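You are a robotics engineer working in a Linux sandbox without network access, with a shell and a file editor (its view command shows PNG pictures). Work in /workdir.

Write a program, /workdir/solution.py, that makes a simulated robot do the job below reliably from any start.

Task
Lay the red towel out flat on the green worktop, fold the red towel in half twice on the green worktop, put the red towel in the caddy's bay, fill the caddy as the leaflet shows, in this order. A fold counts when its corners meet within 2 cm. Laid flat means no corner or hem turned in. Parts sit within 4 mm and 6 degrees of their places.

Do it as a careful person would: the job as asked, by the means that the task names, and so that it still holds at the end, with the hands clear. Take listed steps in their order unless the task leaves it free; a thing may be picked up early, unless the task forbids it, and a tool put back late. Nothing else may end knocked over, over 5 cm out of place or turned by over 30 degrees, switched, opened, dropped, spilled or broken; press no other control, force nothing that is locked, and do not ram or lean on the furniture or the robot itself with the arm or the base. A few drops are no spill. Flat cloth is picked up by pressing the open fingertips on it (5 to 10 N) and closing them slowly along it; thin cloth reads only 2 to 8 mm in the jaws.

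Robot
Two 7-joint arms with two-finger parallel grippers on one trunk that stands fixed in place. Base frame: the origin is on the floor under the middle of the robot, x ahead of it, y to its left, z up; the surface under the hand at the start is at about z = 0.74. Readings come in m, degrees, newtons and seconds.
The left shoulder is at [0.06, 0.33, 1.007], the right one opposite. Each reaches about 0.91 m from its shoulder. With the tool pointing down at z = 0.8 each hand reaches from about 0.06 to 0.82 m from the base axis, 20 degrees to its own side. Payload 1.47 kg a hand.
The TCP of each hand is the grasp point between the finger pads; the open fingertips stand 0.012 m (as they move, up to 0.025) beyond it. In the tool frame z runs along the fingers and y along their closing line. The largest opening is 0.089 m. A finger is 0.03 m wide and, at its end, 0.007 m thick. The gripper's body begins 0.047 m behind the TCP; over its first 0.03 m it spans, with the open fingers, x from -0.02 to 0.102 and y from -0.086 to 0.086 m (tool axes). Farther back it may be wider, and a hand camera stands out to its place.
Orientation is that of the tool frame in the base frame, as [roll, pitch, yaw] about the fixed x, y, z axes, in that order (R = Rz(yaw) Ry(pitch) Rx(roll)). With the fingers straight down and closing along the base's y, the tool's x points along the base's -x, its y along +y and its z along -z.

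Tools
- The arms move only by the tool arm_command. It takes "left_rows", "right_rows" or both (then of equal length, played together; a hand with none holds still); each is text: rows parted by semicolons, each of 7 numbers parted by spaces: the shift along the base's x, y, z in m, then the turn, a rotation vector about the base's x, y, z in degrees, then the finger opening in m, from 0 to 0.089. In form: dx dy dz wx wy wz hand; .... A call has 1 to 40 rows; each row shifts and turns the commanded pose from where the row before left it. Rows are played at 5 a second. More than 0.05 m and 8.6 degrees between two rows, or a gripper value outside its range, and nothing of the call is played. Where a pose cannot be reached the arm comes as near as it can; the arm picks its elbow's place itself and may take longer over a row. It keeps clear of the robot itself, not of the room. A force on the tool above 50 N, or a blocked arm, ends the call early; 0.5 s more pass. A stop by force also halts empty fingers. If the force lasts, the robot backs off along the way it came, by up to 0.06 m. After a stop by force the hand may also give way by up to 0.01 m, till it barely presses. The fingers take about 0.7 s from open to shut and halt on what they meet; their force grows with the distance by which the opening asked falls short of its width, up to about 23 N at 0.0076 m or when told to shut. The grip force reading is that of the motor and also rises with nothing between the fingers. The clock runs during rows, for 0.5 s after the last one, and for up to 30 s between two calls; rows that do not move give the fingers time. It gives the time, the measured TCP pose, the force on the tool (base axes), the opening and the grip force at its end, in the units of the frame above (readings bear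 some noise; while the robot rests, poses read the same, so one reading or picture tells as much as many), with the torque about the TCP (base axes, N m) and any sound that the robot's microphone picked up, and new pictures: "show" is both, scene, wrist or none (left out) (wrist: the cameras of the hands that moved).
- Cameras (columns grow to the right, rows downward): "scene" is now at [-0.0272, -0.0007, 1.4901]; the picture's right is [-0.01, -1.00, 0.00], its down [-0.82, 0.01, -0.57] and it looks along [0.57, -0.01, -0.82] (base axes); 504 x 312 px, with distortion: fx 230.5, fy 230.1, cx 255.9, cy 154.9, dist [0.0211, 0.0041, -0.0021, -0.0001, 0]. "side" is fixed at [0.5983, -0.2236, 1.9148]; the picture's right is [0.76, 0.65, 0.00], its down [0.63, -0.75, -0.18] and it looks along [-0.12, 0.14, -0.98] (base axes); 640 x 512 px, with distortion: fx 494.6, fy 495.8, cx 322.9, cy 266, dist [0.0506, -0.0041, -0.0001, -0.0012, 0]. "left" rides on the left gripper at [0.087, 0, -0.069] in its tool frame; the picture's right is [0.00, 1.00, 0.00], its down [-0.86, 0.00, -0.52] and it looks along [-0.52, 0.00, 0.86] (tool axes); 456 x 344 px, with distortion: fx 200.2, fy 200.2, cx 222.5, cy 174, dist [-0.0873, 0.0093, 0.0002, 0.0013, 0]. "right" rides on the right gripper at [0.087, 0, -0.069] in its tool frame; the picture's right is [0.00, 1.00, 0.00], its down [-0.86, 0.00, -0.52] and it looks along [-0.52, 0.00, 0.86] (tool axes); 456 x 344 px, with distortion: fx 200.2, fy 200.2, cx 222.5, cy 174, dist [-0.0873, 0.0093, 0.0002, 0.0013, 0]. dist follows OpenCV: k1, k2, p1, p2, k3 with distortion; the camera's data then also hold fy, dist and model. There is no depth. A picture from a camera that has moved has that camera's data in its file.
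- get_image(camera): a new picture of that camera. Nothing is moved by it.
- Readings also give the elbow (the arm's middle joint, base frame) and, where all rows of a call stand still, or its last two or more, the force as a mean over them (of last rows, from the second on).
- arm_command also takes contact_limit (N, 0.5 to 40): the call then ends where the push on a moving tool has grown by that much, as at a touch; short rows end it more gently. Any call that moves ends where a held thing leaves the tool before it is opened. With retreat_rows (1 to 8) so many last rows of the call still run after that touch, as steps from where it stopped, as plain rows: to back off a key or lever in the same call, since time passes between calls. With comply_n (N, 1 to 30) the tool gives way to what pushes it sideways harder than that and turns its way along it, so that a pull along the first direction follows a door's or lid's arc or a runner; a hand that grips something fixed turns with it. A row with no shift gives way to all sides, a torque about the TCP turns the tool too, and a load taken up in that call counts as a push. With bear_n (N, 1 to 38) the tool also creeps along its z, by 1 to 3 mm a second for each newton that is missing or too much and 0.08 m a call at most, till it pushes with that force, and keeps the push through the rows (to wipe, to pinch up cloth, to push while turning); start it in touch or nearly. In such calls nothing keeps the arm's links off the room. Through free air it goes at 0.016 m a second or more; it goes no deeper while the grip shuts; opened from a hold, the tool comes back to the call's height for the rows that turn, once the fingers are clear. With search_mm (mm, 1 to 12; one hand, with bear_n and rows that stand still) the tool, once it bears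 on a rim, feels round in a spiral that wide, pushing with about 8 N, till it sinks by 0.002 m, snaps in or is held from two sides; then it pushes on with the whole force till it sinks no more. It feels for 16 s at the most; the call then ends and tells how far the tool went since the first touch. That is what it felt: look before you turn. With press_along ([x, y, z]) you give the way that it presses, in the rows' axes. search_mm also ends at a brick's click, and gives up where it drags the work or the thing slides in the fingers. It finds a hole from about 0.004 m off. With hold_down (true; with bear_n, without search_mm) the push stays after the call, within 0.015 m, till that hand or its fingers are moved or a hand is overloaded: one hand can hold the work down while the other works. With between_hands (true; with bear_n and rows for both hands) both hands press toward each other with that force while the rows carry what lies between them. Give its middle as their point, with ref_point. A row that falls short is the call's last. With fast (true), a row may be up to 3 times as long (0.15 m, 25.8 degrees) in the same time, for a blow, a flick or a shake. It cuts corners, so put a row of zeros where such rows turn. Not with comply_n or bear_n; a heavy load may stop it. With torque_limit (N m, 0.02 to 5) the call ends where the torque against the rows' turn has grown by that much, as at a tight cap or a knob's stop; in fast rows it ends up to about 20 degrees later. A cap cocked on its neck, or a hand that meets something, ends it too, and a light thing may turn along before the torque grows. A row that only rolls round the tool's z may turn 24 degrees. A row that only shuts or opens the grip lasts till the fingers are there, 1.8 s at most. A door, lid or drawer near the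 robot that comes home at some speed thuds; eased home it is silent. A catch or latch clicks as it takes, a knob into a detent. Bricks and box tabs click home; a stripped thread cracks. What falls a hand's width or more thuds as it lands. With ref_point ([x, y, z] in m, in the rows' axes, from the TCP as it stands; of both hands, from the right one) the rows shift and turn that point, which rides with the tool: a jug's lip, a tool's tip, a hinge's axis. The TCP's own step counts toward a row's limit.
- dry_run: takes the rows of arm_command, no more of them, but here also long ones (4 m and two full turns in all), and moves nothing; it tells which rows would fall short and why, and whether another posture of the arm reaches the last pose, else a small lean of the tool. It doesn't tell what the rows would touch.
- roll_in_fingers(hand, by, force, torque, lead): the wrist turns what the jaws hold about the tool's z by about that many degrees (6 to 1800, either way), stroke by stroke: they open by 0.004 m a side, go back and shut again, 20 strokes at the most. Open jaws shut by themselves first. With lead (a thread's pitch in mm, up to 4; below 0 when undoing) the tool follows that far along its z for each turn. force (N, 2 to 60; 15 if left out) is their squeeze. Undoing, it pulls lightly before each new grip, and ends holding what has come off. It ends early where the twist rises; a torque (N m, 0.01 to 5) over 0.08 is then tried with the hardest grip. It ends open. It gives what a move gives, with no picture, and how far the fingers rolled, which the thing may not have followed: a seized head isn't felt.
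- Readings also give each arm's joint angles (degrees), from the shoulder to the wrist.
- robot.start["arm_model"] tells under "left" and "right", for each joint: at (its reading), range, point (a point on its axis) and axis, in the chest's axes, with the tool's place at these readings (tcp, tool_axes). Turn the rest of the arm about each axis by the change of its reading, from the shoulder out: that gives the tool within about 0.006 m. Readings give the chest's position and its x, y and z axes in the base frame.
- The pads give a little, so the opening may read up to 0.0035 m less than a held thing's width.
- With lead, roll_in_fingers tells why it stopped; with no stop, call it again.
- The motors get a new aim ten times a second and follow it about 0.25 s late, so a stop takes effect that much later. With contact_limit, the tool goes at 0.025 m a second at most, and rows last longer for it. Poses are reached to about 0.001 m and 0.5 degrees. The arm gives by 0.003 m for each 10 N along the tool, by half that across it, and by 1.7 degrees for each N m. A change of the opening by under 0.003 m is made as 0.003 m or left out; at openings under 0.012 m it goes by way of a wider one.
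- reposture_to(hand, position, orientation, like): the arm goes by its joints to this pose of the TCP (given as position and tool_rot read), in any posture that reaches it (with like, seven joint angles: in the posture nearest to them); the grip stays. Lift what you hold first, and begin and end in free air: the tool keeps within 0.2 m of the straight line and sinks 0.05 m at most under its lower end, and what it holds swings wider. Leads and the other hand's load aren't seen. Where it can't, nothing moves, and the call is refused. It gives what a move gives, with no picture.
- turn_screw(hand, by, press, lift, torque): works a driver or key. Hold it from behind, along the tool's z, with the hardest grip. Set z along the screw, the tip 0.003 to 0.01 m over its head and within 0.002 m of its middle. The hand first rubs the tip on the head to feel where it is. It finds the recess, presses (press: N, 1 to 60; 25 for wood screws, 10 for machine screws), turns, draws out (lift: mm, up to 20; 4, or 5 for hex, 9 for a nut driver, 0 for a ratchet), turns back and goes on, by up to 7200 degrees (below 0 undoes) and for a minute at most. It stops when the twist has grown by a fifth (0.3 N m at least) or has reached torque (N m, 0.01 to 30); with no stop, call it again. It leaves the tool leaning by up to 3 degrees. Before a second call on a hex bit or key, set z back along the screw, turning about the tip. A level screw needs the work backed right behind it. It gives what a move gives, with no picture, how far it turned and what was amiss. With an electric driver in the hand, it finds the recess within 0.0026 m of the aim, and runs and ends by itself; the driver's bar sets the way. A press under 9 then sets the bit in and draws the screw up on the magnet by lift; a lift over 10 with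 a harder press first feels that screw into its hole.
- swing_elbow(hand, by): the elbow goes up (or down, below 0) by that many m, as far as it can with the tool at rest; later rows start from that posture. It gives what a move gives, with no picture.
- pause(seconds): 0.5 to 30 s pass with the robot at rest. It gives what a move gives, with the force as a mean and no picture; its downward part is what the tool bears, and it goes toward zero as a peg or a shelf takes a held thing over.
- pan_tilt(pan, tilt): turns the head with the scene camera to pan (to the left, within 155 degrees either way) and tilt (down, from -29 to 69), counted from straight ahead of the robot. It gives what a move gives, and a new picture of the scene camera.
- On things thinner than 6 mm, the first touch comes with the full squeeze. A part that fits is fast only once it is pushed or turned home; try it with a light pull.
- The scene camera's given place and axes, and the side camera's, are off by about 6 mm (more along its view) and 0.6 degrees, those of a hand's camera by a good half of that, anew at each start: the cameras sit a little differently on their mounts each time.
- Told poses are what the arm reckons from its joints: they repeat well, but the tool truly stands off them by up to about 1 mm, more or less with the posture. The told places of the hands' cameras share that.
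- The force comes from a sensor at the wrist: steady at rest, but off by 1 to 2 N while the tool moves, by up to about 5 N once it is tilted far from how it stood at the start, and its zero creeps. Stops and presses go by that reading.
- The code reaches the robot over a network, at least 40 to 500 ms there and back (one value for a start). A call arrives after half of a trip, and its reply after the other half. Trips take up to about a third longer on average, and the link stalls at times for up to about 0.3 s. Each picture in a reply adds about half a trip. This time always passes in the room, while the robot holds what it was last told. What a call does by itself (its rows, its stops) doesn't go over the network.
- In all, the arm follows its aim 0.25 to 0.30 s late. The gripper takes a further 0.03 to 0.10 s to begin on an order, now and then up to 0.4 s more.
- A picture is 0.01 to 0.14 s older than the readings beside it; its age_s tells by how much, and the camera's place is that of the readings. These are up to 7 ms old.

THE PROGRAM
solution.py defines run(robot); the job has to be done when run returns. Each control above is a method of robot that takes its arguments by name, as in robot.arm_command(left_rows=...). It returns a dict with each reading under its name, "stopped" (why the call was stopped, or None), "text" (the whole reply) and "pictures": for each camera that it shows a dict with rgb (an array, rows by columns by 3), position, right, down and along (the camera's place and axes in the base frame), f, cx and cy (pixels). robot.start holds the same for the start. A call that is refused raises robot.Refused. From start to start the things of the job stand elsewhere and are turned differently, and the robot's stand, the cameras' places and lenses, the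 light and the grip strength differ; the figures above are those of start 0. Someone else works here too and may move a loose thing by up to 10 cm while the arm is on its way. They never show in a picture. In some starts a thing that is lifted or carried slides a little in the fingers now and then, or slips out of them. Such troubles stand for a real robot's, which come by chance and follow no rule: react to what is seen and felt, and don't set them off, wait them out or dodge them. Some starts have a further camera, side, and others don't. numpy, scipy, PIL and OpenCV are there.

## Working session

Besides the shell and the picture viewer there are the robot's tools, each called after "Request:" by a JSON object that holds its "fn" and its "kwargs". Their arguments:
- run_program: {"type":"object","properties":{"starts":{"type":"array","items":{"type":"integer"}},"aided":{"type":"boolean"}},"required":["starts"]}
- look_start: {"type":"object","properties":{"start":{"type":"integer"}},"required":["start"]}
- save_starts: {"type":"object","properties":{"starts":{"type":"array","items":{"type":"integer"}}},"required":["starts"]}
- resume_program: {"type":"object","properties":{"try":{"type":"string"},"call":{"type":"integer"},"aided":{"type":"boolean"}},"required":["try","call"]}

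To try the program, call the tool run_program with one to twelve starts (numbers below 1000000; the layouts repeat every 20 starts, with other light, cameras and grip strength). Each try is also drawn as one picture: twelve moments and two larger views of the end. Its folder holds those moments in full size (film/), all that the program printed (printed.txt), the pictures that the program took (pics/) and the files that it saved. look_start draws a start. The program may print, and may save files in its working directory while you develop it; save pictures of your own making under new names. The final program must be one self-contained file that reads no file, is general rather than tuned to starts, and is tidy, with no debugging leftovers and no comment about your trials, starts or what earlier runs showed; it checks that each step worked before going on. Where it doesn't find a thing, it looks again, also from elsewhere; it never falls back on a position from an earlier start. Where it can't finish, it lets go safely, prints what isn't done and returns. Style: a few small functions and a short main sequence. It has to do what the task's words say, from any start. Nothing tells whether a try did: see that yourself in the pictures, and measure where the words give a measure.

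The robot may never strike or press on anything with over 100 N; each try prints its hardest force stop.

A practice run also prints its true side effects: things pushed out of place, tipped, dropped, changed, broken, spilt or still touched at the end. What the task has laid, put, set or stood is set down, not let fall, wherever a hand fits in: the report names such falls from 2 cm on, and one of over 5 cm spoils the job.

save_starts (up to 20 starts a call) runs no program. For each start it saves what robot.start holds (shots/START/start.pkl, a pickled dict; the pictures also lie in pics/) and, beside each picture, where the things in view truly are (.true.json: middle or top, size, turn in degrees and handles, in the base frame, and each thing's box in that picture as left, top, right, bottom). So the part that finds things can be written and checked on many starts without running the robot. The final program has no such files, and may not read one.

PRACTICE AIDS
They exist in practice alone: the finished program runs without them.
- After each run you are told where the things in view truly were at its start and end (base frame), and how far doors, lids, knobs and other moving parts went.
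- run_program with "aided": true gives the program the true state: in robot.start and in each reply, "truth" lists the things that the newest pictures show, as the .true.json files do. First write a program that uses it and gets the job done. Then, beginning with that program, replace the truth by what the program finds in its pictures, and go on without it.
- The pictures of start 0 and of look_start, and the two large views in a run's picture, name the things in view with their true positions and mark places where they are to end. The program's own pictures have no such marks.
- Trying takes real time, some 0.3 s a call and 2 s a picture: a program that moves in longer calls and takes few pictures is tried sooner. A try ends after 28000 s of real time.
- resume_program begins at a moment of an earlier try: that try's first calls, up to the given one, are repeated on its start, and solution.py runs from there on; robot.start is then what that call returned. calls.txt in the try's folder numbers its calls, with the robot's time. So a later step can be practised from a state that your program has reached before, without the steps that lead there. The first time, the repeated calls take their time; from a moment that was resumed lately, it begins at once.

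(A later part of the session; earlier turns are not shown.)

```bash
cd /workdir; ls; ls dev | head -100; wc -l src/*
```

```text
__pycache__
dev
pics
runs
shots
solution.py
src
start0
view
crop.py
e1.py
e10.py
e11.py
e12.py
e13.py
e14.py
e15.py
e16.py
e2.py
e3.py
e4.py
e5.py
e6.py
e7.py
e8.py
e9.py
g_towel_022.py
g_towel_025.py
g_towel_029.py
g_towel_031.py
g_towel_045.py
g_towel_049.py
g_towel_050.py
g_towel_052.py
geo.py
hv.py
lay.py
lg.sh
lib0.py
lib1.py
lk.py
load.py
m2.py
m3.py
m4.py
m5.py
m6.py
m7.py
m8.py
mk.sh
mkr.sh
mm.py
mont.py
ms.py
pm.py
pv.py
r1.py
r2.py
r3.py
sh.sh
sh19.pkl
t1.py
t10.py
t11.py
t12.py
t13.py
t14.py
t15.py
t16.py
t17.py
t18.py
t19.py
t2.py
t20.py
t21.py
t22.py
t23.py
t24.py
t25.py
t26.py
t27.py
t28.py
t29.py
t3.py
t30.py
t31.py
t32.py
t33.py
t34.py
t35.py
t4.py
t5.py
t6.py
t7.py
t8.py
t9.py
v1.py
v2.py
v3.py
v4.py
v5.py
x1.py
x10.py
x11.py
x12.py
x2.py
x3.py
x4.py
x5.py
  193 src/a_base.py
  120 src/b_view.py
   78 src/c_room.py
  120 src/d_items.py
  124 src/e_scene.py
  161 src/f_cloth.py
  474 src/g_towel.py
  180 src/h_fill.py
   21 src/z_main.py
 1471 total
```

```bash
cd /workdir; python3 dev/t28.py 53 | cut -c1-260; python3 dev/t34.py 53
```

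```text
101 0.005 0.017 f10.0 scrape#46 f4.5 sk-8.0 sk-3.4 tugs5 shear3,0 p24,24 F1 -6,-1|-2,-2 p24,8 #103 FAILED the strip's end was not caught fai327 SLIP#111 bay 0 0 
   #121 unfold 0.26 [0.267 0.152] p40 p35 p35 p29 tur83 
   #140 unfold 0.18 [0.207 0.151] p61 p51 p48 p45 p35 p24 tur153 
   #161 unfold 0.23 [0.267 0.15 ] p96 p88 p83 p29 tur199 
   #180 unfold 0.21 [0.275 0.135] p64 p35 p35 p40 p32 tur101 #212 FAILED tugs | END MAX 124 tugs
102 0.02 0.014 f4.0 sk2.4 tugs3 shear2,2 p23,29 F1 -5,-3|-5,-4 p20,0 #63 FAILED the strip's end was not caught fai348 bay 0 0 
   #80 unfold 0.28 [0.264 0.161] p36 p29 tur111 
   #97 unfold 0.19 [0.208 0.159] p56 p65 p56 p32 tur64 
   #116 unfold 0.15 [0.187 0.131] p49 p40 p36 p36 p32 tur223 
   #136 unfold 0.29 [0.314 0.153] p32 tur116 #164 FAILED tugs | END MAX 153 tugs
103 0.005 0.009 f5.3 sk3.0 tugs3 shear4,3 p31,24 F1 17,-11|-5,-8 p24,0 #63 FAILED the strip's end was not caught fai358 bay 0 0 
   #80 unfold 0.24 [0.265 0.154] p105 p109 p105 p105 p20 tur190 
   #100 unfold 0.23 [0.281 0.146] p41 p37 p37 p31 tur188 
   #119 unfold 0.21 [0.279 0.142] p105 p51 p51 p48 p65 p48 p44 p37 tur277 
   #143 unfold 0.2 [0.285 0.147] p71 p71 p71 p65 p75 p48 p41 p24 tur152 #179 FAILED tugs | END MAX 180 tugs
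104 0.02 0.006 f5.1 sk9.3 sk5.1 tugs3 shear4,2 p25,29 F1 -5,-3|-8,-2 p22,0 #68 FAILED the strip's end was not caught fai356 bay 0 0 
   #85 unfold 0.26 [0.262 0.152] p50 p43 p36 p11 tur128 
   #104 unfold 0.23 [0.218 0.197] p40 p68 p58 p40 p40 p29 tur323 
   #125 unfold 0.29 [0.355 0.167] p58 p22 tur197 
   #142 unfold 0.22 [0.252 0.165] p50 p43 p43 p58 p47 p36 p40 p32 tur173 #177 FAILED tugs | END MAX 237 tugs
105 0.005 0.009 f5.0 sk-0.8 tugs3 shear1,-2 p23,23 F1 -5,-2|-4,-1 p20,0 #60 FAILED the strip's end was not caught fai355 bay 0 0 
   #77 unfold 0.25 [0.284 0.151] p59 p40 p29 tur104 
   #95 unfold 0.19 [0.206 0.142] p59 p43 p36 p32 tur124 
   #114 unfold 0.16 [0.197 0.142] p59 p52 p49 p49 p43 p40 p32 tur135 
   #136 unfold 0.25 [0.27  0.156] p68 p40 p40 p36 p32 tur157 #168 FAILED tugs | END MAX 203 tugs
106 0.02 0.006 f57.0 scrape#41 f4.0 sk-6.2 sk-2.4 tugs3 shear-5,2 p26,26 F1 3,-2|5,-1 p19,0 #93 FAILED the strip's end was not caught fai323 bay 0 0 
   #110 unfold 0.28 [0.288 0.15 ] p112 p112 p112 p112 p67 p29 tur132 
   #132 unfold 0.2 [0.208 0.159] p51 p45 p51 p35 p32 tur66 
   #152 unfold 0.15 [0.184 0.143] p83 p83 p80 p80 p80 p77 p77 p70 tur66 
   #176 unfold 0.12 [0.151 0.133] p58 p58 p26 tur138 #206 FAILED tugs | END MAX 145 tugs
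108 0.005 0.017 f3.6 sk-9.0 sk-5.2 tugs2 shear-6,0 p28,28 F1 2,-3|7,-2 p24,24 
   #76 corner 505,84,87 -3,11|6,-2 #79 [67,53]>-3,4 
   #85 stack 158,228 -6,11|7,-2 halves -8,-4 MAX 15 p84 LB0.0 rai12 han11 in 10 ope13 bay 4408 0 #103 stowed MAX 13 p150 in 20 ope19 bay 0 0 
   #119 unfold 0.17 [0.214 0.151] p91 p73 p63 p63 p80 p59 p59 p73 tur48 
   #143 unfold 0.15 [0.166 0.147] p95 p84 p46 p59 p46 p56 p38 p32 tur63 
   #166 unfold 0.18 [0.176 0.16 ] p66 p56 p46 p46 p38 p28 tur270 
   #187 unfold 0.3 [0.299 0.169] p46 p46 p63 p38 p35 p21 tur130 #220 FAILED tugs | END MAX 171 tugs
110 0.02 0.014 f50.7 scrape#43 f3.8 sk-5.3 tugs5 shear-11,-3 p32,28 F1 3,-2|-4,-3 p20,0 #100 FAILED the strip's end was not caught fai364 REC bay 0 0 
   #121 unfold 0.27 [0.267 0.149] p36 p36 p36 p32 tur141 
   #140 unfold 0.18 [0.2   0.162] p76 p72 p68 p68 p68 p68 p68 p64 tur106 
   #164 unfold 0.17 [0.196 0.148] p28 tur209 
   #180 unfold 0.24 [0.314 0.137] p32 tur220 #208 FAILED tugs | END MAX 222 tugs
111 0.005 0.009 f4.5 sk21.7 sk11.6 sk5.2 tugs2 shear3,3 p24,72 F1 -4,-3|-4,-5 p19,0 #60 FAILED the strip's end was not caught fai342 bay 0 0 
   #77 unfold 0.24 [0.265 0.152] p112 p109 p112 p112 p91 p24 tur103 
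   #98 unfold 0.19 [0.201 0.185] p109 p67 p61 p45 p35 p24 tur343 
   #119 unfold 0.33 [0.365 0.16 ] p35,24 p32,24 tur371 
   #143 unfold 0.22 [0.403 0.112] p99,120 p88,104 p80,99 p19,104 p19,99 p19,40 p19,32 tur370 #191 FAILED tugs | END MAX 455 tugs
112 0.02 0.006 f29.0 scrape#43 f6.2 sk3.5 tugs5 shear3,-1 p27,24 F1 5,2|4,-1 p20,15 #91 FAILED the strip's end was not caught fai318 REC bay 0 0 
   #111 unfold 0.28 [0.296 0.16 ] p71 p41 p32 tur84 
   #129 unfold 0.21 [0.205 0.162] p56 p65 p68 p53 p48 p32 tur58 
   #150 unfold 0.14 [0.158 0.155] p36 p32 tur89 
   #168 unfold 0.18 [0.211 0.148] p95 p92 p92 p27 tur268 #200 FAILED tugs | END MAX 255 tugs
114 0.005 0.017 f5.8 sk5.7 tugs3 shear8,6 p28,25 F1 -5,-6|-7,-7 p20,0 #61 FAILED the strip's end was not caught fai354 bay 0 0 
   #78 unfold 0.29 [0.278 0.152] p67 p48 p39 p17 tur167 
   #97 unfold 0.19 [0.199 0.17 ] p123 p115 p109 p101 p76 p67 p67 p67 tur167 
   #121 unfold 0.15 [0.177 0.151] p84 p73 p67 p81 p59 p59 p39 p28 tur136 
   #144 unfold 0.16 [0.219 0.143] p53 p53 p48 p53 p45 p36 p25 tur197 #179 FAILED tugs | END MAX 358 tugs
115 0.02 0.014 f5.4 sk1.9 tugs3 shear5,3 p29,29 F1 -3,-2|-4,-5 p23,0 #60 FAILED the strip's end was not caught fai355 bay 0 0 
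   #77 unfold 0.25 [0.264 0.162] p107 p104 p107 p107 p20 tur239 
   #97 unfold 0.3 [0.324 0.157] p29 tur158 
   #113 unfold 0.24 [0.219 0.218] p64 p81 p64 p55 p52 p43 p35 p29 tur222 
   #136 unfold 0.24 [0.293 0.144] p41 p41 p41 p41 p41 p41 p35 p35 tur173 #173 FAILED tugs | END MAX 322 tugsTraceback (most recent call last):
  File "/workdir/dev/t34.py", line 14, in <module>
    if on and l.startswith('pinched'): out.append('p'+f([eval(l[8:])[1]*1e4]))
                                                         ~~~~~~~~~~~^^^
IndexError: list index out of range
```

```bash
cd /workdir; cat src/g_towel.py
```

```text
# ---------------------------------------------------------------- pinching cloth

TOUCH = TABLE + 0.029
SIDE = {LEFT: 1, RIGHT: -1}
RIDGE = 0.052


def work_corner(scene):
    """The near right corner of the place where the towel is worked on."""
    return np.array([max(scene.room.front + 0.03, 0.27), free_from(scene) + 0.035])


def stand_aside(arms, scene):
    """Take the right hand, low down, out from under the left arm and out of its view."""
    travel(arms, RIGHT, pose((max(scene.room.front + 0.1, 0.35), free_from(scene) - 0.12), 0.87, 0, OPEN), 0.87)


def slide_fingers(arms, hands, openings, force, one_sided):
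    """Go through openings with the fingertips pressed on the cloth; one-sided, the right finger stays where it is."""
    rows = {}
    for hand in hands:
        sway, drift = attitude(arms.at(hand)).apply([[0.0006, 0, 0], [0, -0.5 * one_sided, 0]])
        rows[hand] = [[*(drift * change + sway * (-1) ** n), 0, 0, 0, opening]
                      for n, (opening, change) in enumerate(zip(openings, np.diff([openings[0]] + openings)))]
    arms.play(rows, bear_n=force)


def pinch(arms, grips, force=7, one_sided=False):
    """Set the open fingertips on the cloth and close them along it."""
    arms.move({hand: [changed(grip, (0, 0, 0.025)), grip] for hand, grip in grips.items()})
    wide = next(iter(grips.values()))[6]
    slide_fingers(arms, grips, [wide, *np.arange(wide, 0.0125, -0.007), 0, 0], force, one_sided)


def smooth_out(arms, hands, wide, force=3.5, one_sided=False):
    """Open the fingers on the cloth so that they wipe the pinched ridge flat, and lift them off."""
    slide_fingers(arms, hands, [0, 0, 0, 0.013, *np.linspace(0.02, wide, int(wide / 0.009) + 1)], force, one_sided)
    SNAP(arms, 'opened')  #DEV
    arms.move({hand: [changed(arms.at(hand), (0, 0, 0.06))] for hand in hands}, step=0.03)


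def stroke(arms, scene, points, headings):
    """The poses that take the left hand's shut fingertips through these points and turn them so, with the hand best placed."""
    def cost(poses):
        if not all(wrist_allows(LEFT, p) and reachable(LEFT, p) for p in poses):
            return np.inf
        tight = max(0.03 - min(clearance(scene, p) for p in poses), 0)
        return 50 * tight + abs(poses[0][3] - arms.at(LEFT)[3]) / 300 + max(abs(p[3] - azimuth(LEFT, p)) for p in poses) / 200

    choices = [[over_tips(in_reach(LEFT, pose(xy, TOUCH + 0.005, heading + turn, 0))) for xy, heading in zip(points, headings)]
               for turn in range(-360, 361, 90)]
    return min(choices, key=cost)


def drag(arms, poses):
    """Press the left hand's fingertips on the cloth at the first pose and draw it along through the others."""
    travel(arms, LEFT, changed(poses[0], z=0.81), 0.85)
    arms.move({LEFT: poses[:1]}, 0.02)
    arms.move({LEFT: poses[:1] * 3 + poses}, 0.018, bear_n=5)
    arms.move({LEFT: [changed(arms.at(LEFT), (0, 0, 0.06))]}, 0.03)


def has_cloth(arms, hand):
    return arms.opening[hand] == 0 and arms.width(hand) > 0.0013


def over_tips(p):
    """The pose moved so that its shut fingertips come where its TCP was."""
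    return changed(p, -0.02 * attitude(p).apply(UP)[:2])


def holding(hand, xy, z, heading, lean=0):
    """The pose whose shut fingertips are over this place, leant so far to the left of the heading."""
    return over_tips(in_reach(hand, pose(xy, z, heading, 0, lean * unit(heading + 90)), heading if z < TOUCH + 0.01 else None))


def carry(arms, paths, step=0.035, rest=0):
    if arms.move(paths, step, rest) or not all(has_cloth(arms, hand) for hand in paths):
        raise Failed("the towel slipped")


def look_at_towel(arms, scene, hand, spot, height):
    """The towel's outline, from over this spot or else from higher up over the whole free worktop."""
    for xy, up in ((spot, height), (work_corner(scene) + [0.15, 0.25], 0.55), (work_corner(scene) + [0.15, -0.1], 0.55)):
        try:
            return Cloth(look_from(arms, hand, xy, up), scene)
        except Failed as failure:
            missing = failure
    raise missing


def survey_towel(arms, scene):
    """The towel's outline; if the first view cuts it off, from higher up and over that side."""
    spot = work_corner(scene) + [0.18, 0.27]
    cloth = look_at_towel(arms, scene, LEFT, spot, 0.5)
    if cloth.visible.all():
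        return cloth
    return look_at_towel(arms, scene, LEFT, spot + 0.07 * unit(bearing(cloth.edge[~cloth.visible].mean(0) - spot)), 0.56)


def let_everything_go(arms, scene):
    """Lower whatever the hands still hold onto the free worktop, open them and take them away."""
    aloft = [hand for hand in SIDE if has_cloth(arms, hand) and arms.at(hand)[2] > TOUCH + 0.03]
    if aloft:
        middle = np.mean([arms.at(hand)[:2] for hand in aloft], axis=0)
        corner = work_corner(scene)
        shift = np.array([corner[0] + 0.15, max(middle[1], corner[1] + 0.06)]) - middle
        over = {hand: changed(arms.at(hand), shift, z=max(arms.at(hand)[2], 0.95)) for hand in aloft}
        arms.move({hand: [changed(arms.at(hand), z=p[2]), holding(hand, p, p[2], p[3])] for hand, p in over.items()}, 0.03)
        arms.move({hand: [holding(hand, p, TOUCH + 0.005, p[3])] for hand, p in over.items()}, 0.02, contact_limit=4)
    arms.move({hand: [changed(arms.at(hand), opening=0.07)] for hand in SIDE}, rest=2)
    for hand in sorted(SIDE, key=lambda hand: -arms.at(hand)[2]):
        park(arms, hand)


# ---------------------------------------------------------------- laying the towel flat

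def flaw(tip):
    """How unlike a flat corner of the towel a tip of the outline is."""
    return abs(tip.angle - 92) / 50 + 100 * tip.bent + 30 * tip.blunt + 2 * max(tip.askew - 0.38, 0)


def tug(arms, scene, cloth, goal, inward):
    """Draw the towel to a goal by the tip that points most that way; the worktop's friction rolls its folds out."""
    rim = [Tip(xy, bearing(cloth.middle - xy), 180, 0.02, 0.01, 1) for xy in cloth.edge[cloth.visible][::30]]
    for tip in sorted(cloth.tips() + rim, key=lambda tip: flaw(tip) + abs(wrap(bearing(cloth.middle - tip.xy) - inward)) / 30):
        start = tip.xy + 0.03 * unit(tip.inward)
        turn = np.clip(wrap(inward + wrap(bearing(tip.xy - goal) - inward) / 3 - tip.inward), -80, 80)
        poses = stroke(arms, scene, [start, goal], [tip.inward, tip.inward + turn])
        if start[0] > scene.room.front + 0.015 and length(poses[0][4:6]) < 35 and clearance(scene, poses[0]) > 0.005:
            log('draw', round(flaw(tip), 2), tip)  #DEV
            return drag(arms, poses)
    raise Failed("the towel lies out of reach")


def pull_end(arms, scene, cloth, end, goal):
    """Draw the open towel to a goal by the middle of its right (0) or left (1) end; gives its new outline."""
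    heading = cloth.lengthwise()
    start = cloth.sides(heading)[0][end].mean(0) + (0.03, -0.03)[end] * unit(heading)
    drag(arms, stroke(arms, scene, [start, goal], [heading, 90]))
    return survey_towel(arms, scene)


def bring_in(arms, scene, cloth):
    """Draw the open towel to where it lies along the worktop and both hands reach it; gives its new outline."""
    goal = work_corner(scene) + [TOWEL_WIDTH / 2 + 0.035, 0.03]
    for _ in range(3):
        if abs(cloth.lengthwise() - 90) > 25 or cloth.middle[1] < goal[1] + 0.25:
            cloth = pull_end(arms, scene, cloth, 1, np.array([goal[0], min(goal[1] + 0.54, scene.room.left - 0.1)]))
        cloth = pull_end(arms, scene, cloth, 0, goal)
        if abs(cloth.lengthwise() - 90) < 8 and cloth.edge[:, 0].min() > scene.room.front + 0.012:
            break
    return cloth


def scrape(arms, scene, cloth, place):
    """Draw the towel round till a place on its hem hangs over the worktop's front edge, which opens it, and back."""
    radius, start = max(length(place - cloth.middle) - 0.11, 0.05), bearing(place - cloth.middle) % 360
    hub = np.array([scene.room.front + 0.025 + radius, free_from(scene) + 0.27])
    turns = np.linspace(start, 180, 6)
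    points = [middle + radius * unit(turn) for middle, turn in zip(np.linspace(cloth.middle, hub, 6), turns)]
    log('scrape', place, start)  #DEV
    drag(arms, stroke(arms, scene, points + [points[-1] + [0.16, 0]], [*turns, 180]))


def square_up(arms, scene, cloth):
    """Pull a little at the flat towel's blunt corners till its ends are square to its sides; gives its new outline."""
    for end in (1, -1, 1):
        skew = cloth.skew()
        log('skew', round(skew * 1000, 1))  #DEV
        if abs(skew) < 0.006:
            break
        outward = end * turned([TOWEL_LENGTH, np.copysign(TOWEL_WIDTH, skew)], cloth.lengthwise())
        start = cloth.middle + 0.43 * outward
        drag(arms, stroke(arms, scene, [start, start + (abs(skew) + 0.005) * outward / length(outward)], [bearing(outward)] * 2))
        cloth = survey_towel(arms, scene)
    return cloth


def lay_flat(arms, scene):
    """Tug the towel toward each corner of the free worktop in turn, and open its hems, till it lies flat; gives its outline."""
    room = scene.room
    near, far = max(room.front + 0.07, 0.27), min(room.front + 0.4, 0.71)
    right = free_from(scene) + 0.04
    left = min(room.left - 0.1, right + 0.62)
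    goals = [((near, right), 55), ((far, left), -125), ((far, right + 0.02), 125), ((near, left), -55)]
    stand_aside(arms, scene)
    cloth, allowed = survey_towel(arms, scene), 0.0075
    for goal, inward in goals * 4:
        if cloth.is_open():
            cloth = bring_in(arms, scene, cloth)
            log('laid')  #DEV
        if not cloth.is_open():
            tug(arms, scene, cloth, np.array(goal), inward)
        elif (place := cloth.turned_in(allowed)) is None:
            return square_up(arms, scene, cloth)
        else:
            scrape(arms, scene, cloth, place)
            allowed = min(allowed + 0.0015, 0.0105)
        cloth = survey_towel(arms, scene)
    raise Failed("the towel did not come to lie flat")


# ---------------------------------------------------------------- folding

def fingertips(p):
    return p[:3] + 0.025 * attitude(p).apply(UP)


def tipped(point, heading, opening=0, lean=(0, 0)):
    """The pose whose fingertips are at this point."""
    p = pose(point, point[2], heading, opening, lean)
    return changed(p, p[:3] - fingertips(p))


def on_line(middle, z, heading, span):
    """The poses of both hands on the ends of a line, cameras facing apart."""
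    ends = {hand: middle + side * unit(heading) * span / 2 for hand, side in SIDE.items()}
    return {hand: holding(hand, end, z, turnable(hand, end, heading + 90 - SIDE[hand] * 90)) for hand, end in ends.items()}


def pinch_ridge(arms, cloth, grips):
    """Pinch the cloth with both hands at these poses, set right by a close look."""
    for hand, z in ((LEFT, 0.92), (RIGHT, 0.83)):
        travel(arms, hand, changed(grips[hand], z=z), 0.86)
    arms.move({hand: [changed(grip, z=0.83)] for hand, grip in grips.items()})
    grips = {hand: changed(grip, cloth.drift(arms.look(hand), grip[:2]), opening=RIDGE) for hand, grip in grips.items()}
    if np.isnan(list(grips.values())).any():
        raise Failed("the towel has been moved")
    log('aim', [np.round(g[:2]*1000,1).tolist() for g in grips.values()])  #DEV
    for aside in (0, 0.003, -0.003):
        pinch(arms, {hand: changed(grip, aside * unit(grip[3] + 90)) for hand, grip in grips.items()})
        log('pinched', [arms.width(h) for h in grips]); [arms.look(h) for h in grips]  #DEV
        grips = {hand: grip for hand, grip in grips.items() if not 0.0013 < arms.width(hand) < 0.008}
        if not grips:
            return
        smooth_out(arms, grips, RIDGE)
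    raise Failed("the fold line could not be pinched")


def fold_lengthwise(arms, scene, flat):
    """Lift the towel by its long middle line, so that the halves hang together, and draw them out as a strip."""
    ends = flat.halving_line(90, 0.016)
    span, heading = length(ends[1] - ends[0]), bearing(ends[1] - ends[0])
    pinch_ridge(arms, flat, on_line(ends.mean(0), TOUCH + 0.002, heading, span))
    hang_at, half = work_corner(scene) + [0.21, TOWEL_LENGTH / 2], TOWEL_WIDTH / 2
    path = (0, half + 0.006), (0.015, half - 0.015), (half + 0.02, 0.021), (half + 0.055, 0.003)
    legs = [on_line(ends.mean(0), 0.83, heading, span)] + [on_line(hang_at - [back, 0], TOUCH + up, 90, span) for back, up in path]
    carry(arms, {hand: [leg[hand] for leg in legs[:2]] for hand in SIDE}, 0.03, 3)
    carry(arms, {hand: [leg[hand] for leg in legs[2:]] for hand in SIDE}, 0.025)
    arms.move({LEFT: [changed(legs[-1][LEFT], (-0.3 * RIDGE, 0), opening=0.6 * RIDGE)]}, 0.006, 1)
    arms.move({LEFT: [changed(arms.at(LEFT), (-0.01, 0), z=0.92)]}, 0.025)
    SNAP(arms, 'doubled')  #DEV


def take_end(arms):
    """While the left hand holds the fold, slide the right one round the strip's corner and down to the middle of its end."""
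    corner = np.append(fingertips(arms.at(RIGHT))[:2] + [0.04, 0], TABLE + 0.075)
    carry(arms, {RIGHT: [tipped(corner, -90)]}, 0.02)
    astride = tipped(corner + [0, 0.04, -0.035], 90, 0.07, (0, -45))
    away = -0.09 * attitude(astride).apply(UP)
    travel(arms, LEFT, changed(astride, away), 0.9)
    arms.move({LEFT: [astride]}, 0.02)
    carry(arms, {LEFT: [changed(astride, opening=0.03), changed(astride, opening=0)]}, rest=2)
    rise = np.array([0.03, 0, 0.137])
    carry(arms, {LEFT: [changed(astride, rise, opening=0)], RIGHT: [tipped(corner + rise, -90)]}, 0.025)
    legs = (0, 0, 0), (0.003, 0.004, 40), (0.01, 0.018, 70), (DEPTH, 0.057 + SLIDE, 70)
    down = [tipped(corner + rise + [0, inward, -lower], -90, 0.013, (0, lean)) for inward, lower, lean in legs]
    arms.move({RIGHT: down[:1] * 2 + down + [changed(down[-1], opening=0)]}, 0.012, 2)
    log('pinched', [arms.width(h) for h in SIDE])  #DEV
    if not 0.00225 < arms.width(RIGHT) < 0.0045:
        raise Failed("the strip's end was not caught")
    arms.move({LEFT: [changed(astride, rise, opening=0.03)]}, rest=1)
    arms.move({LEFT: [changed(astride, rise + away, opening=0.03)]}, 0.025)
    arms.look(RIGHT)  #DEV


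def draw_strip(arms, scene):
    """Draw the strip straight, up to the caddy; gives the far corner of its free end and its bearing."""
    park(arms, LEFT)
    x, y, _ = fingertips(arms.at(RIGHT))
    goal = on_caddy(scene.caddy, box(*CADDY_HALF))[:, 1].max() - 0.03
    carry(arms, {RIGHT: [tipped((x, y - 0.03, TABLE + 0.19), -90), tipped((x + SLIDE, goal, TABLE + 0.17), 0)]}, 0.025)
    strip = look_at_towel(arms, scene, LEFT, (x + 0.02, goal + 0.29), 0.3)
    park(arms, LEFT)
    return strip.far_left()


def fold_over(arms, corner, heading, margins):
    """Turn the held end over onto the free one, again till the stripes show that they meet, and let go."""
    def at(across, along, z):
        return tipped(np.append(corner + turned([across, along], heading + 90), TABLE + z), heading - 90)

    hold, half = np.array([0.072 - SLIDE, 0.053]), TOWEL_LENGTH / 2 - 0.005
    for attempt in range(3):
        across, reach = hold[0], half - hold[1]
        back = [at(across, half - 0.75 * reach, 0.55 * reach), at(across, half - 0.2 * reach, 0.95 * reach), at(across, half + 0.04, 0.9 * reach)]
        arc = [at(across, half - ahead * reach, up * reach) for ahead, up in ((0, 1.1), (0.63, 0.8), (0.88, 0.45), (0.95, 0.2))]
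        carry(arms, {RIGHT: (back if attempt else []) + arc + [at(*hold, 0.016)]}, 0.02, 1)
        beyond = overhang(arms.look(RIGHT), corner, heading + 90, margins)
        log('landing', hold * 1000, beyond * 1000)  #DEV
        if (abs(beyond + [0.003, 0.007]) < 0.012).all():
            break
        hold += (beyond + [0.003, 0.007]) * [1, 0.6]
    here, way = arms.at(RIGHT), unit(heading)
    arms.move({RIGHT: [changed(here, 0.008 * way, opening=0.02)]}, rest=2)
    arms.move({RIGHT: [changed(here, 0.045 * way, z=here[2] + up, opening=0.02) for up in (0, 0.07)]}, 0.012)


def fold_twice(arms, scene, flat):
    """Fold the flat towel along its length and then across it; gives the place of the stack."""
    fold_lengthwise(arms, scene, flat)
    take_end(arms)
    corner, heading = draw_strip(arms, scene)
    log('corner', corner * 1000, heading, flat.margins() * 1000)  #DEV
    fold_over(arms, corner, heading, flat.margins())
    return corner + turned([0.075, 0.1], heading + 90)


# ---------------------------------------------------------------- stowing

def look_at_stack(arms, scene, spot):
    """The outline of the twice folded towel, which is only this small if its layers cover each other."""
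    stack = look_at_towel(arms, scene, RIGHT, spot, 0.27)
    size = np.ptp(stack.frame(0)[1], axis=0)
    log('stack', size * 1000)  #DEV
    if (abs(size - [TOWEL_WIDTH / 2, TOWEL_LENGTH / 2]) > [0.018, 0.012]).any():
        raise Failed("the towel's corners do not meet")
    return stack


def raise_end(arms, corner, heading):
    """Raise the pinched end of the stack; if a layer stays behind, lower it again. Tells whether it is up."""
    low = arms.at(RIGHT)
    arms.move({RIGHT: [changed(low, (0, 0, 0.03))]}, 0.015)
    carry(arms, {RIGHT: [in_reach(RIGHT, changed(low, (0, 0, 0.1)), heading)]}, 0.02, 2)
    plan = Plan(arms.look(RIGHT), corner - 0.2, corner + 0.2, step=0.002)
    under = (abs(turned(plan.xy - corner, -heading - 90) - [0.055, 0.0]) < [0.045, 0.02]).all(-1)
    log('left behind', np.mean(plan.red[under] > 0.45).round(2))  #DEV
    SNAP(arms, 'raised')  #DEV
    if np.mean(plan.red[under] > 0.45) < 0.4:
        return True
    arms.move({RIGHT: [changed(low, (*0.04 * unit(heading), 0.003))]}, 0.015)
    return False


def take_stack(arms, scene, spot):
    """Pinch all four layers at the end with the corners, whose finger stays where it is, and raise that end."""
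    for inset in (0.018, 0.011, 0.022, 0.015):
        stack = look_at_stack(arms, scene, spot)
        spot, (corner, heading) = stack.middle, stack.far_left()
        grip = pose(corner + turned([inset + OPEN / 2, 0.02], heading + 90), TOUCH + 0.005, heading, OPEN)
        travel(arms, RIGHT, changed(grip, z=0.83), 0.86)
        if not length(stack.drift(arms.look(RIGHT), grip[:2])) < 0.008:
            continue
        pinch(arms, {RIGHT: grip}, 18, one_sided=True)
        log('pinched', [arms.width(RIGHT)])  #DEV
        if 0.0065 < arms.width(RIGHT) < 0.018 and raise_end(arms, corner, heading):
            return
        smooth_out(arms, [RIGHT], 0.088, 5, one_sided=True)
    raise Failed("the folded towel could not be picked up")


def lay_in_bay(arms, scene):
    """Draw the held stack in over the caddy's rim, set its end down with the corners spread outward and wipe it flat."""
    def over_bay(ahead, aside, up, lean, roll=0):
        tips = np.append(on_caddy(scene.caddy, BAY) + turned([ahead, -aside], way), HOLE_FLOOR + up)
        return in_reach(RIGHT, tipped(tips, way, 0, turned([lean, -roll], way)), way)

    way, here = -45 + wrap(scene.caddy[2] + 135, 180), arms.at(RIGHT)
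    carry(arms, {RIGHT: [in_reach(RIGHT, changed(here, z=1.0, lean=20 * unit(here[3])), here[3]), over_bay(-0.09, 0.012, 0.26, 30)]}, 0.03, 2)
    SNAP(arms, 'hanging')  #DEV
    path = (-0.09, 0.012, 0.18, 30), (0, 0.02, 0.09, 25, 10), (0.06, 0.06, 0.045, 20, 25), (0.09, 0.042, 0.014, 15, 25), (0.09, 0.04, 0.013, 15)
    carry(arms, {RIGHT: [over_bay(*leg) for leg in path]}, 0.015)
    SNAP(arms, 'in bay')  #DEV
    smooth_out(arms, [RIGHT], 0.088, 5, one_sided=True)


def towel_in_bay(arms, scene):
    """The points of the red patch that lies most in the bay, if there is one, and which of them are in the bay."""
    middle = on_caddy(scene.caddy, BAY)
    plan = Plan(look_from(arms, RIGHT, middle + [0.02, 0], 0.34), middle - 0.25, middle + 0.25, RIM - 0.015, 0.002)
    in_bay = (abs(turned(plan.xy - middle, -scene.caddy[2])) < BAY_HALF + 0.006).all(-1)
    patches = blobs(ndimage.binary_closing(ndimage.binary_opening(plan.red > 0.7), iterations=4), 500)
    patch = max((p for p in patches if (p & in_bay).sum() > 300), key=lambda p: (p & in_bay).sum(), default=in_bay & False)
    log('bay', patch.sum(), (patch & ~in_bay).sum())  #DEV
    return plan.xy[patch], in_bay[patch]


def stow(arms, scene, spot):
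    """Put the folded towel that lies round a spot in the caddy's bay."""
    scene = scene._replace(caddy=locate_caddy(arms, scene.room))
    take_stack(arms, scene, spot)
    lay_in_bay(arms, scene)
    _, inside = towel_in_bay(arms, scene)
    log('stowed')  #DEV
    if inside.sum() < 4000 or (~inside).sum() > 100:
        raise Failed("the towel did not come to lie in the bay")


# ---------------------------------------------------------------- starting over

def pinch_top_layer(arms, grips):
    """Raise a ridge and shut the fingers ever higher up on it, till only its outer layer is between them."""
    pinch(arms, grips, 5)
    for _ in range(8):
        log('pinched', [arms.width(h) for h in grips])  #DEV
        thick = {hand: changed(arms.at(hand), opening=0.018) for hand in grips if arms.width(hand) > 0.0033}
        if not thick:
            return
        arms.move({hand: [p, p, changed(p, (0, 0, 0.005)), changed(p, (0, 0, 0.005), opening=0)] for hand, p in thick.items()}, rest=2)


def turn_over(arms, spots, heading, way, radius):
    """Pinch the top layer at these spots and turn it over, like a page, toward a bearing."""
    grips = {hand: changed(holding(hand, xy, TOUCH + 0.004, turnable(hand, xy, heading)), opening=0.066) for hand, xy in spots.items()}
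    for hand, grip in grips.items():
        travel(arms, hand, changed(grip, z=0.84), 0.88)
    pinch_top_layer(arms, grips)
    arc = [(radius * (1 - np.cos(angle)) * unit(way), TOUCH + 0.02 + 0.85 * radius * np.sin(angle)) for angle in np.radians([30, 60, 90, 120, 150, 180])]
    arms.move({hand: [holding(hand, spots[hand] + shift, z, grip[3]) for shift, z in arc] for hand, grip in grips.items()}, 0.025)
    arms.move({hand: [changed(arms.at(hand), opening=0.06)] for hand in grips}, rest=2)
    arms.move({hand: [changed(arms.at(hand), (0, 0, 0.07))] for hand in grips}, 0.03)
    SNAP(arms, 'turned')  #DEV


def take_from_bay(arms, scene, spot):
    """Lift the towel out of the bay by a spot and lay it on the free worktop."""
    grip = in_reach(RIGHT, pose(spot, TOUCH + 0.02, 0, 0.07), 0)
    travel(arms, RIGHT, changed(grip, (0, 0, 0.05)), 0.95)
    pinch(arms, {RIGHT: grip})
    way = ((0.15, 0.1), 1.1), ((0.15, 0.12), 0.95), ((0.15, 0.25), TOUCH + 0.02)
    arms.move({RIGHT: [holding(RIGHT, spot, 1.1, 0)] + [holding(RIGHT, work_corner(scene) + xy, z, 0) for xy, z in way]}, 0.03)
    arms.move({RIGHT: [changed(arms.at(RIGHT), opening=0.07)]}, rest=2)


def unfold(arms, scene):
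    """Take the towel out of the bay, and turn its folds open one by one."""
    points, inside = towel_in_bay(arms, scene)
    if inside.any():
        take_from_bay(arms, scene, points[inside][length(points[inside] - points[inside].mean(0)).argmin()])
    for _ in range(4):
        stand_aside(arms, scene)
        cloth = survey_towel(arms, scene)
        size = np.ptp(cloth.frame(cloth.lengthwise())[1], axis=0)
        log('unfold', round(cloth.area / TOWEL_LENGTH / TOWEL_WIDTH, 2), size)  #DEV
        if cloth.area > 0.7 * TOWEL_LENGTH * TOWEL_WIDTH:
            return
        if size[0] < 0.8 * TOWEL_LENGTH:
            cloth = pull_end(arms, scene, cloth, 1, work_corner(scene) + [0.17, 0.45])
            turn_over(arms, {LEFT: cloth.sides(90)[0][1].mean(0) - [0.02, 0.03]}, -90, -90, 0.2)
        else:
            cloth = bring_in(arms, scene, cloth)
            hem = cloth.sides(0)[0][1]
            spots = {hand: hem[abs(hem[:, 1] - cloth.middle[1] - 0.15 * side).argmin()] - [0.04, 0] for hand, side in SIDE.items()}
            turn_over(arms, spots, 0, 180, min(0.125, (spots[LEFT][0] - work_corner(scene)[0] + 0.01) / 2))


def put_towel_away(arms, scene):
    """Lay the towel flat, fold it twice and stow it, from the beginning again if a step does not work out."""
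    for attempt in range(4):
        try:
            if attempt:
                scene = scene._replace(caddy=locate_caddy(arms, scene.room))
                unfold(arms, scene)
            flat = lay_flat(arms, scene)
            return stow(arms, scene, fold_twice(arms, scene, flat))
        except Failed as failure:
            print(f"Attempt {attempt + 1} with the towel ended: {failure}.")
            log('FAILED', failure); SNAP(arms, 'failed')  #DEV
            let_everything_go(arms, scene)
    raise Failed("the towel did not work out")
```

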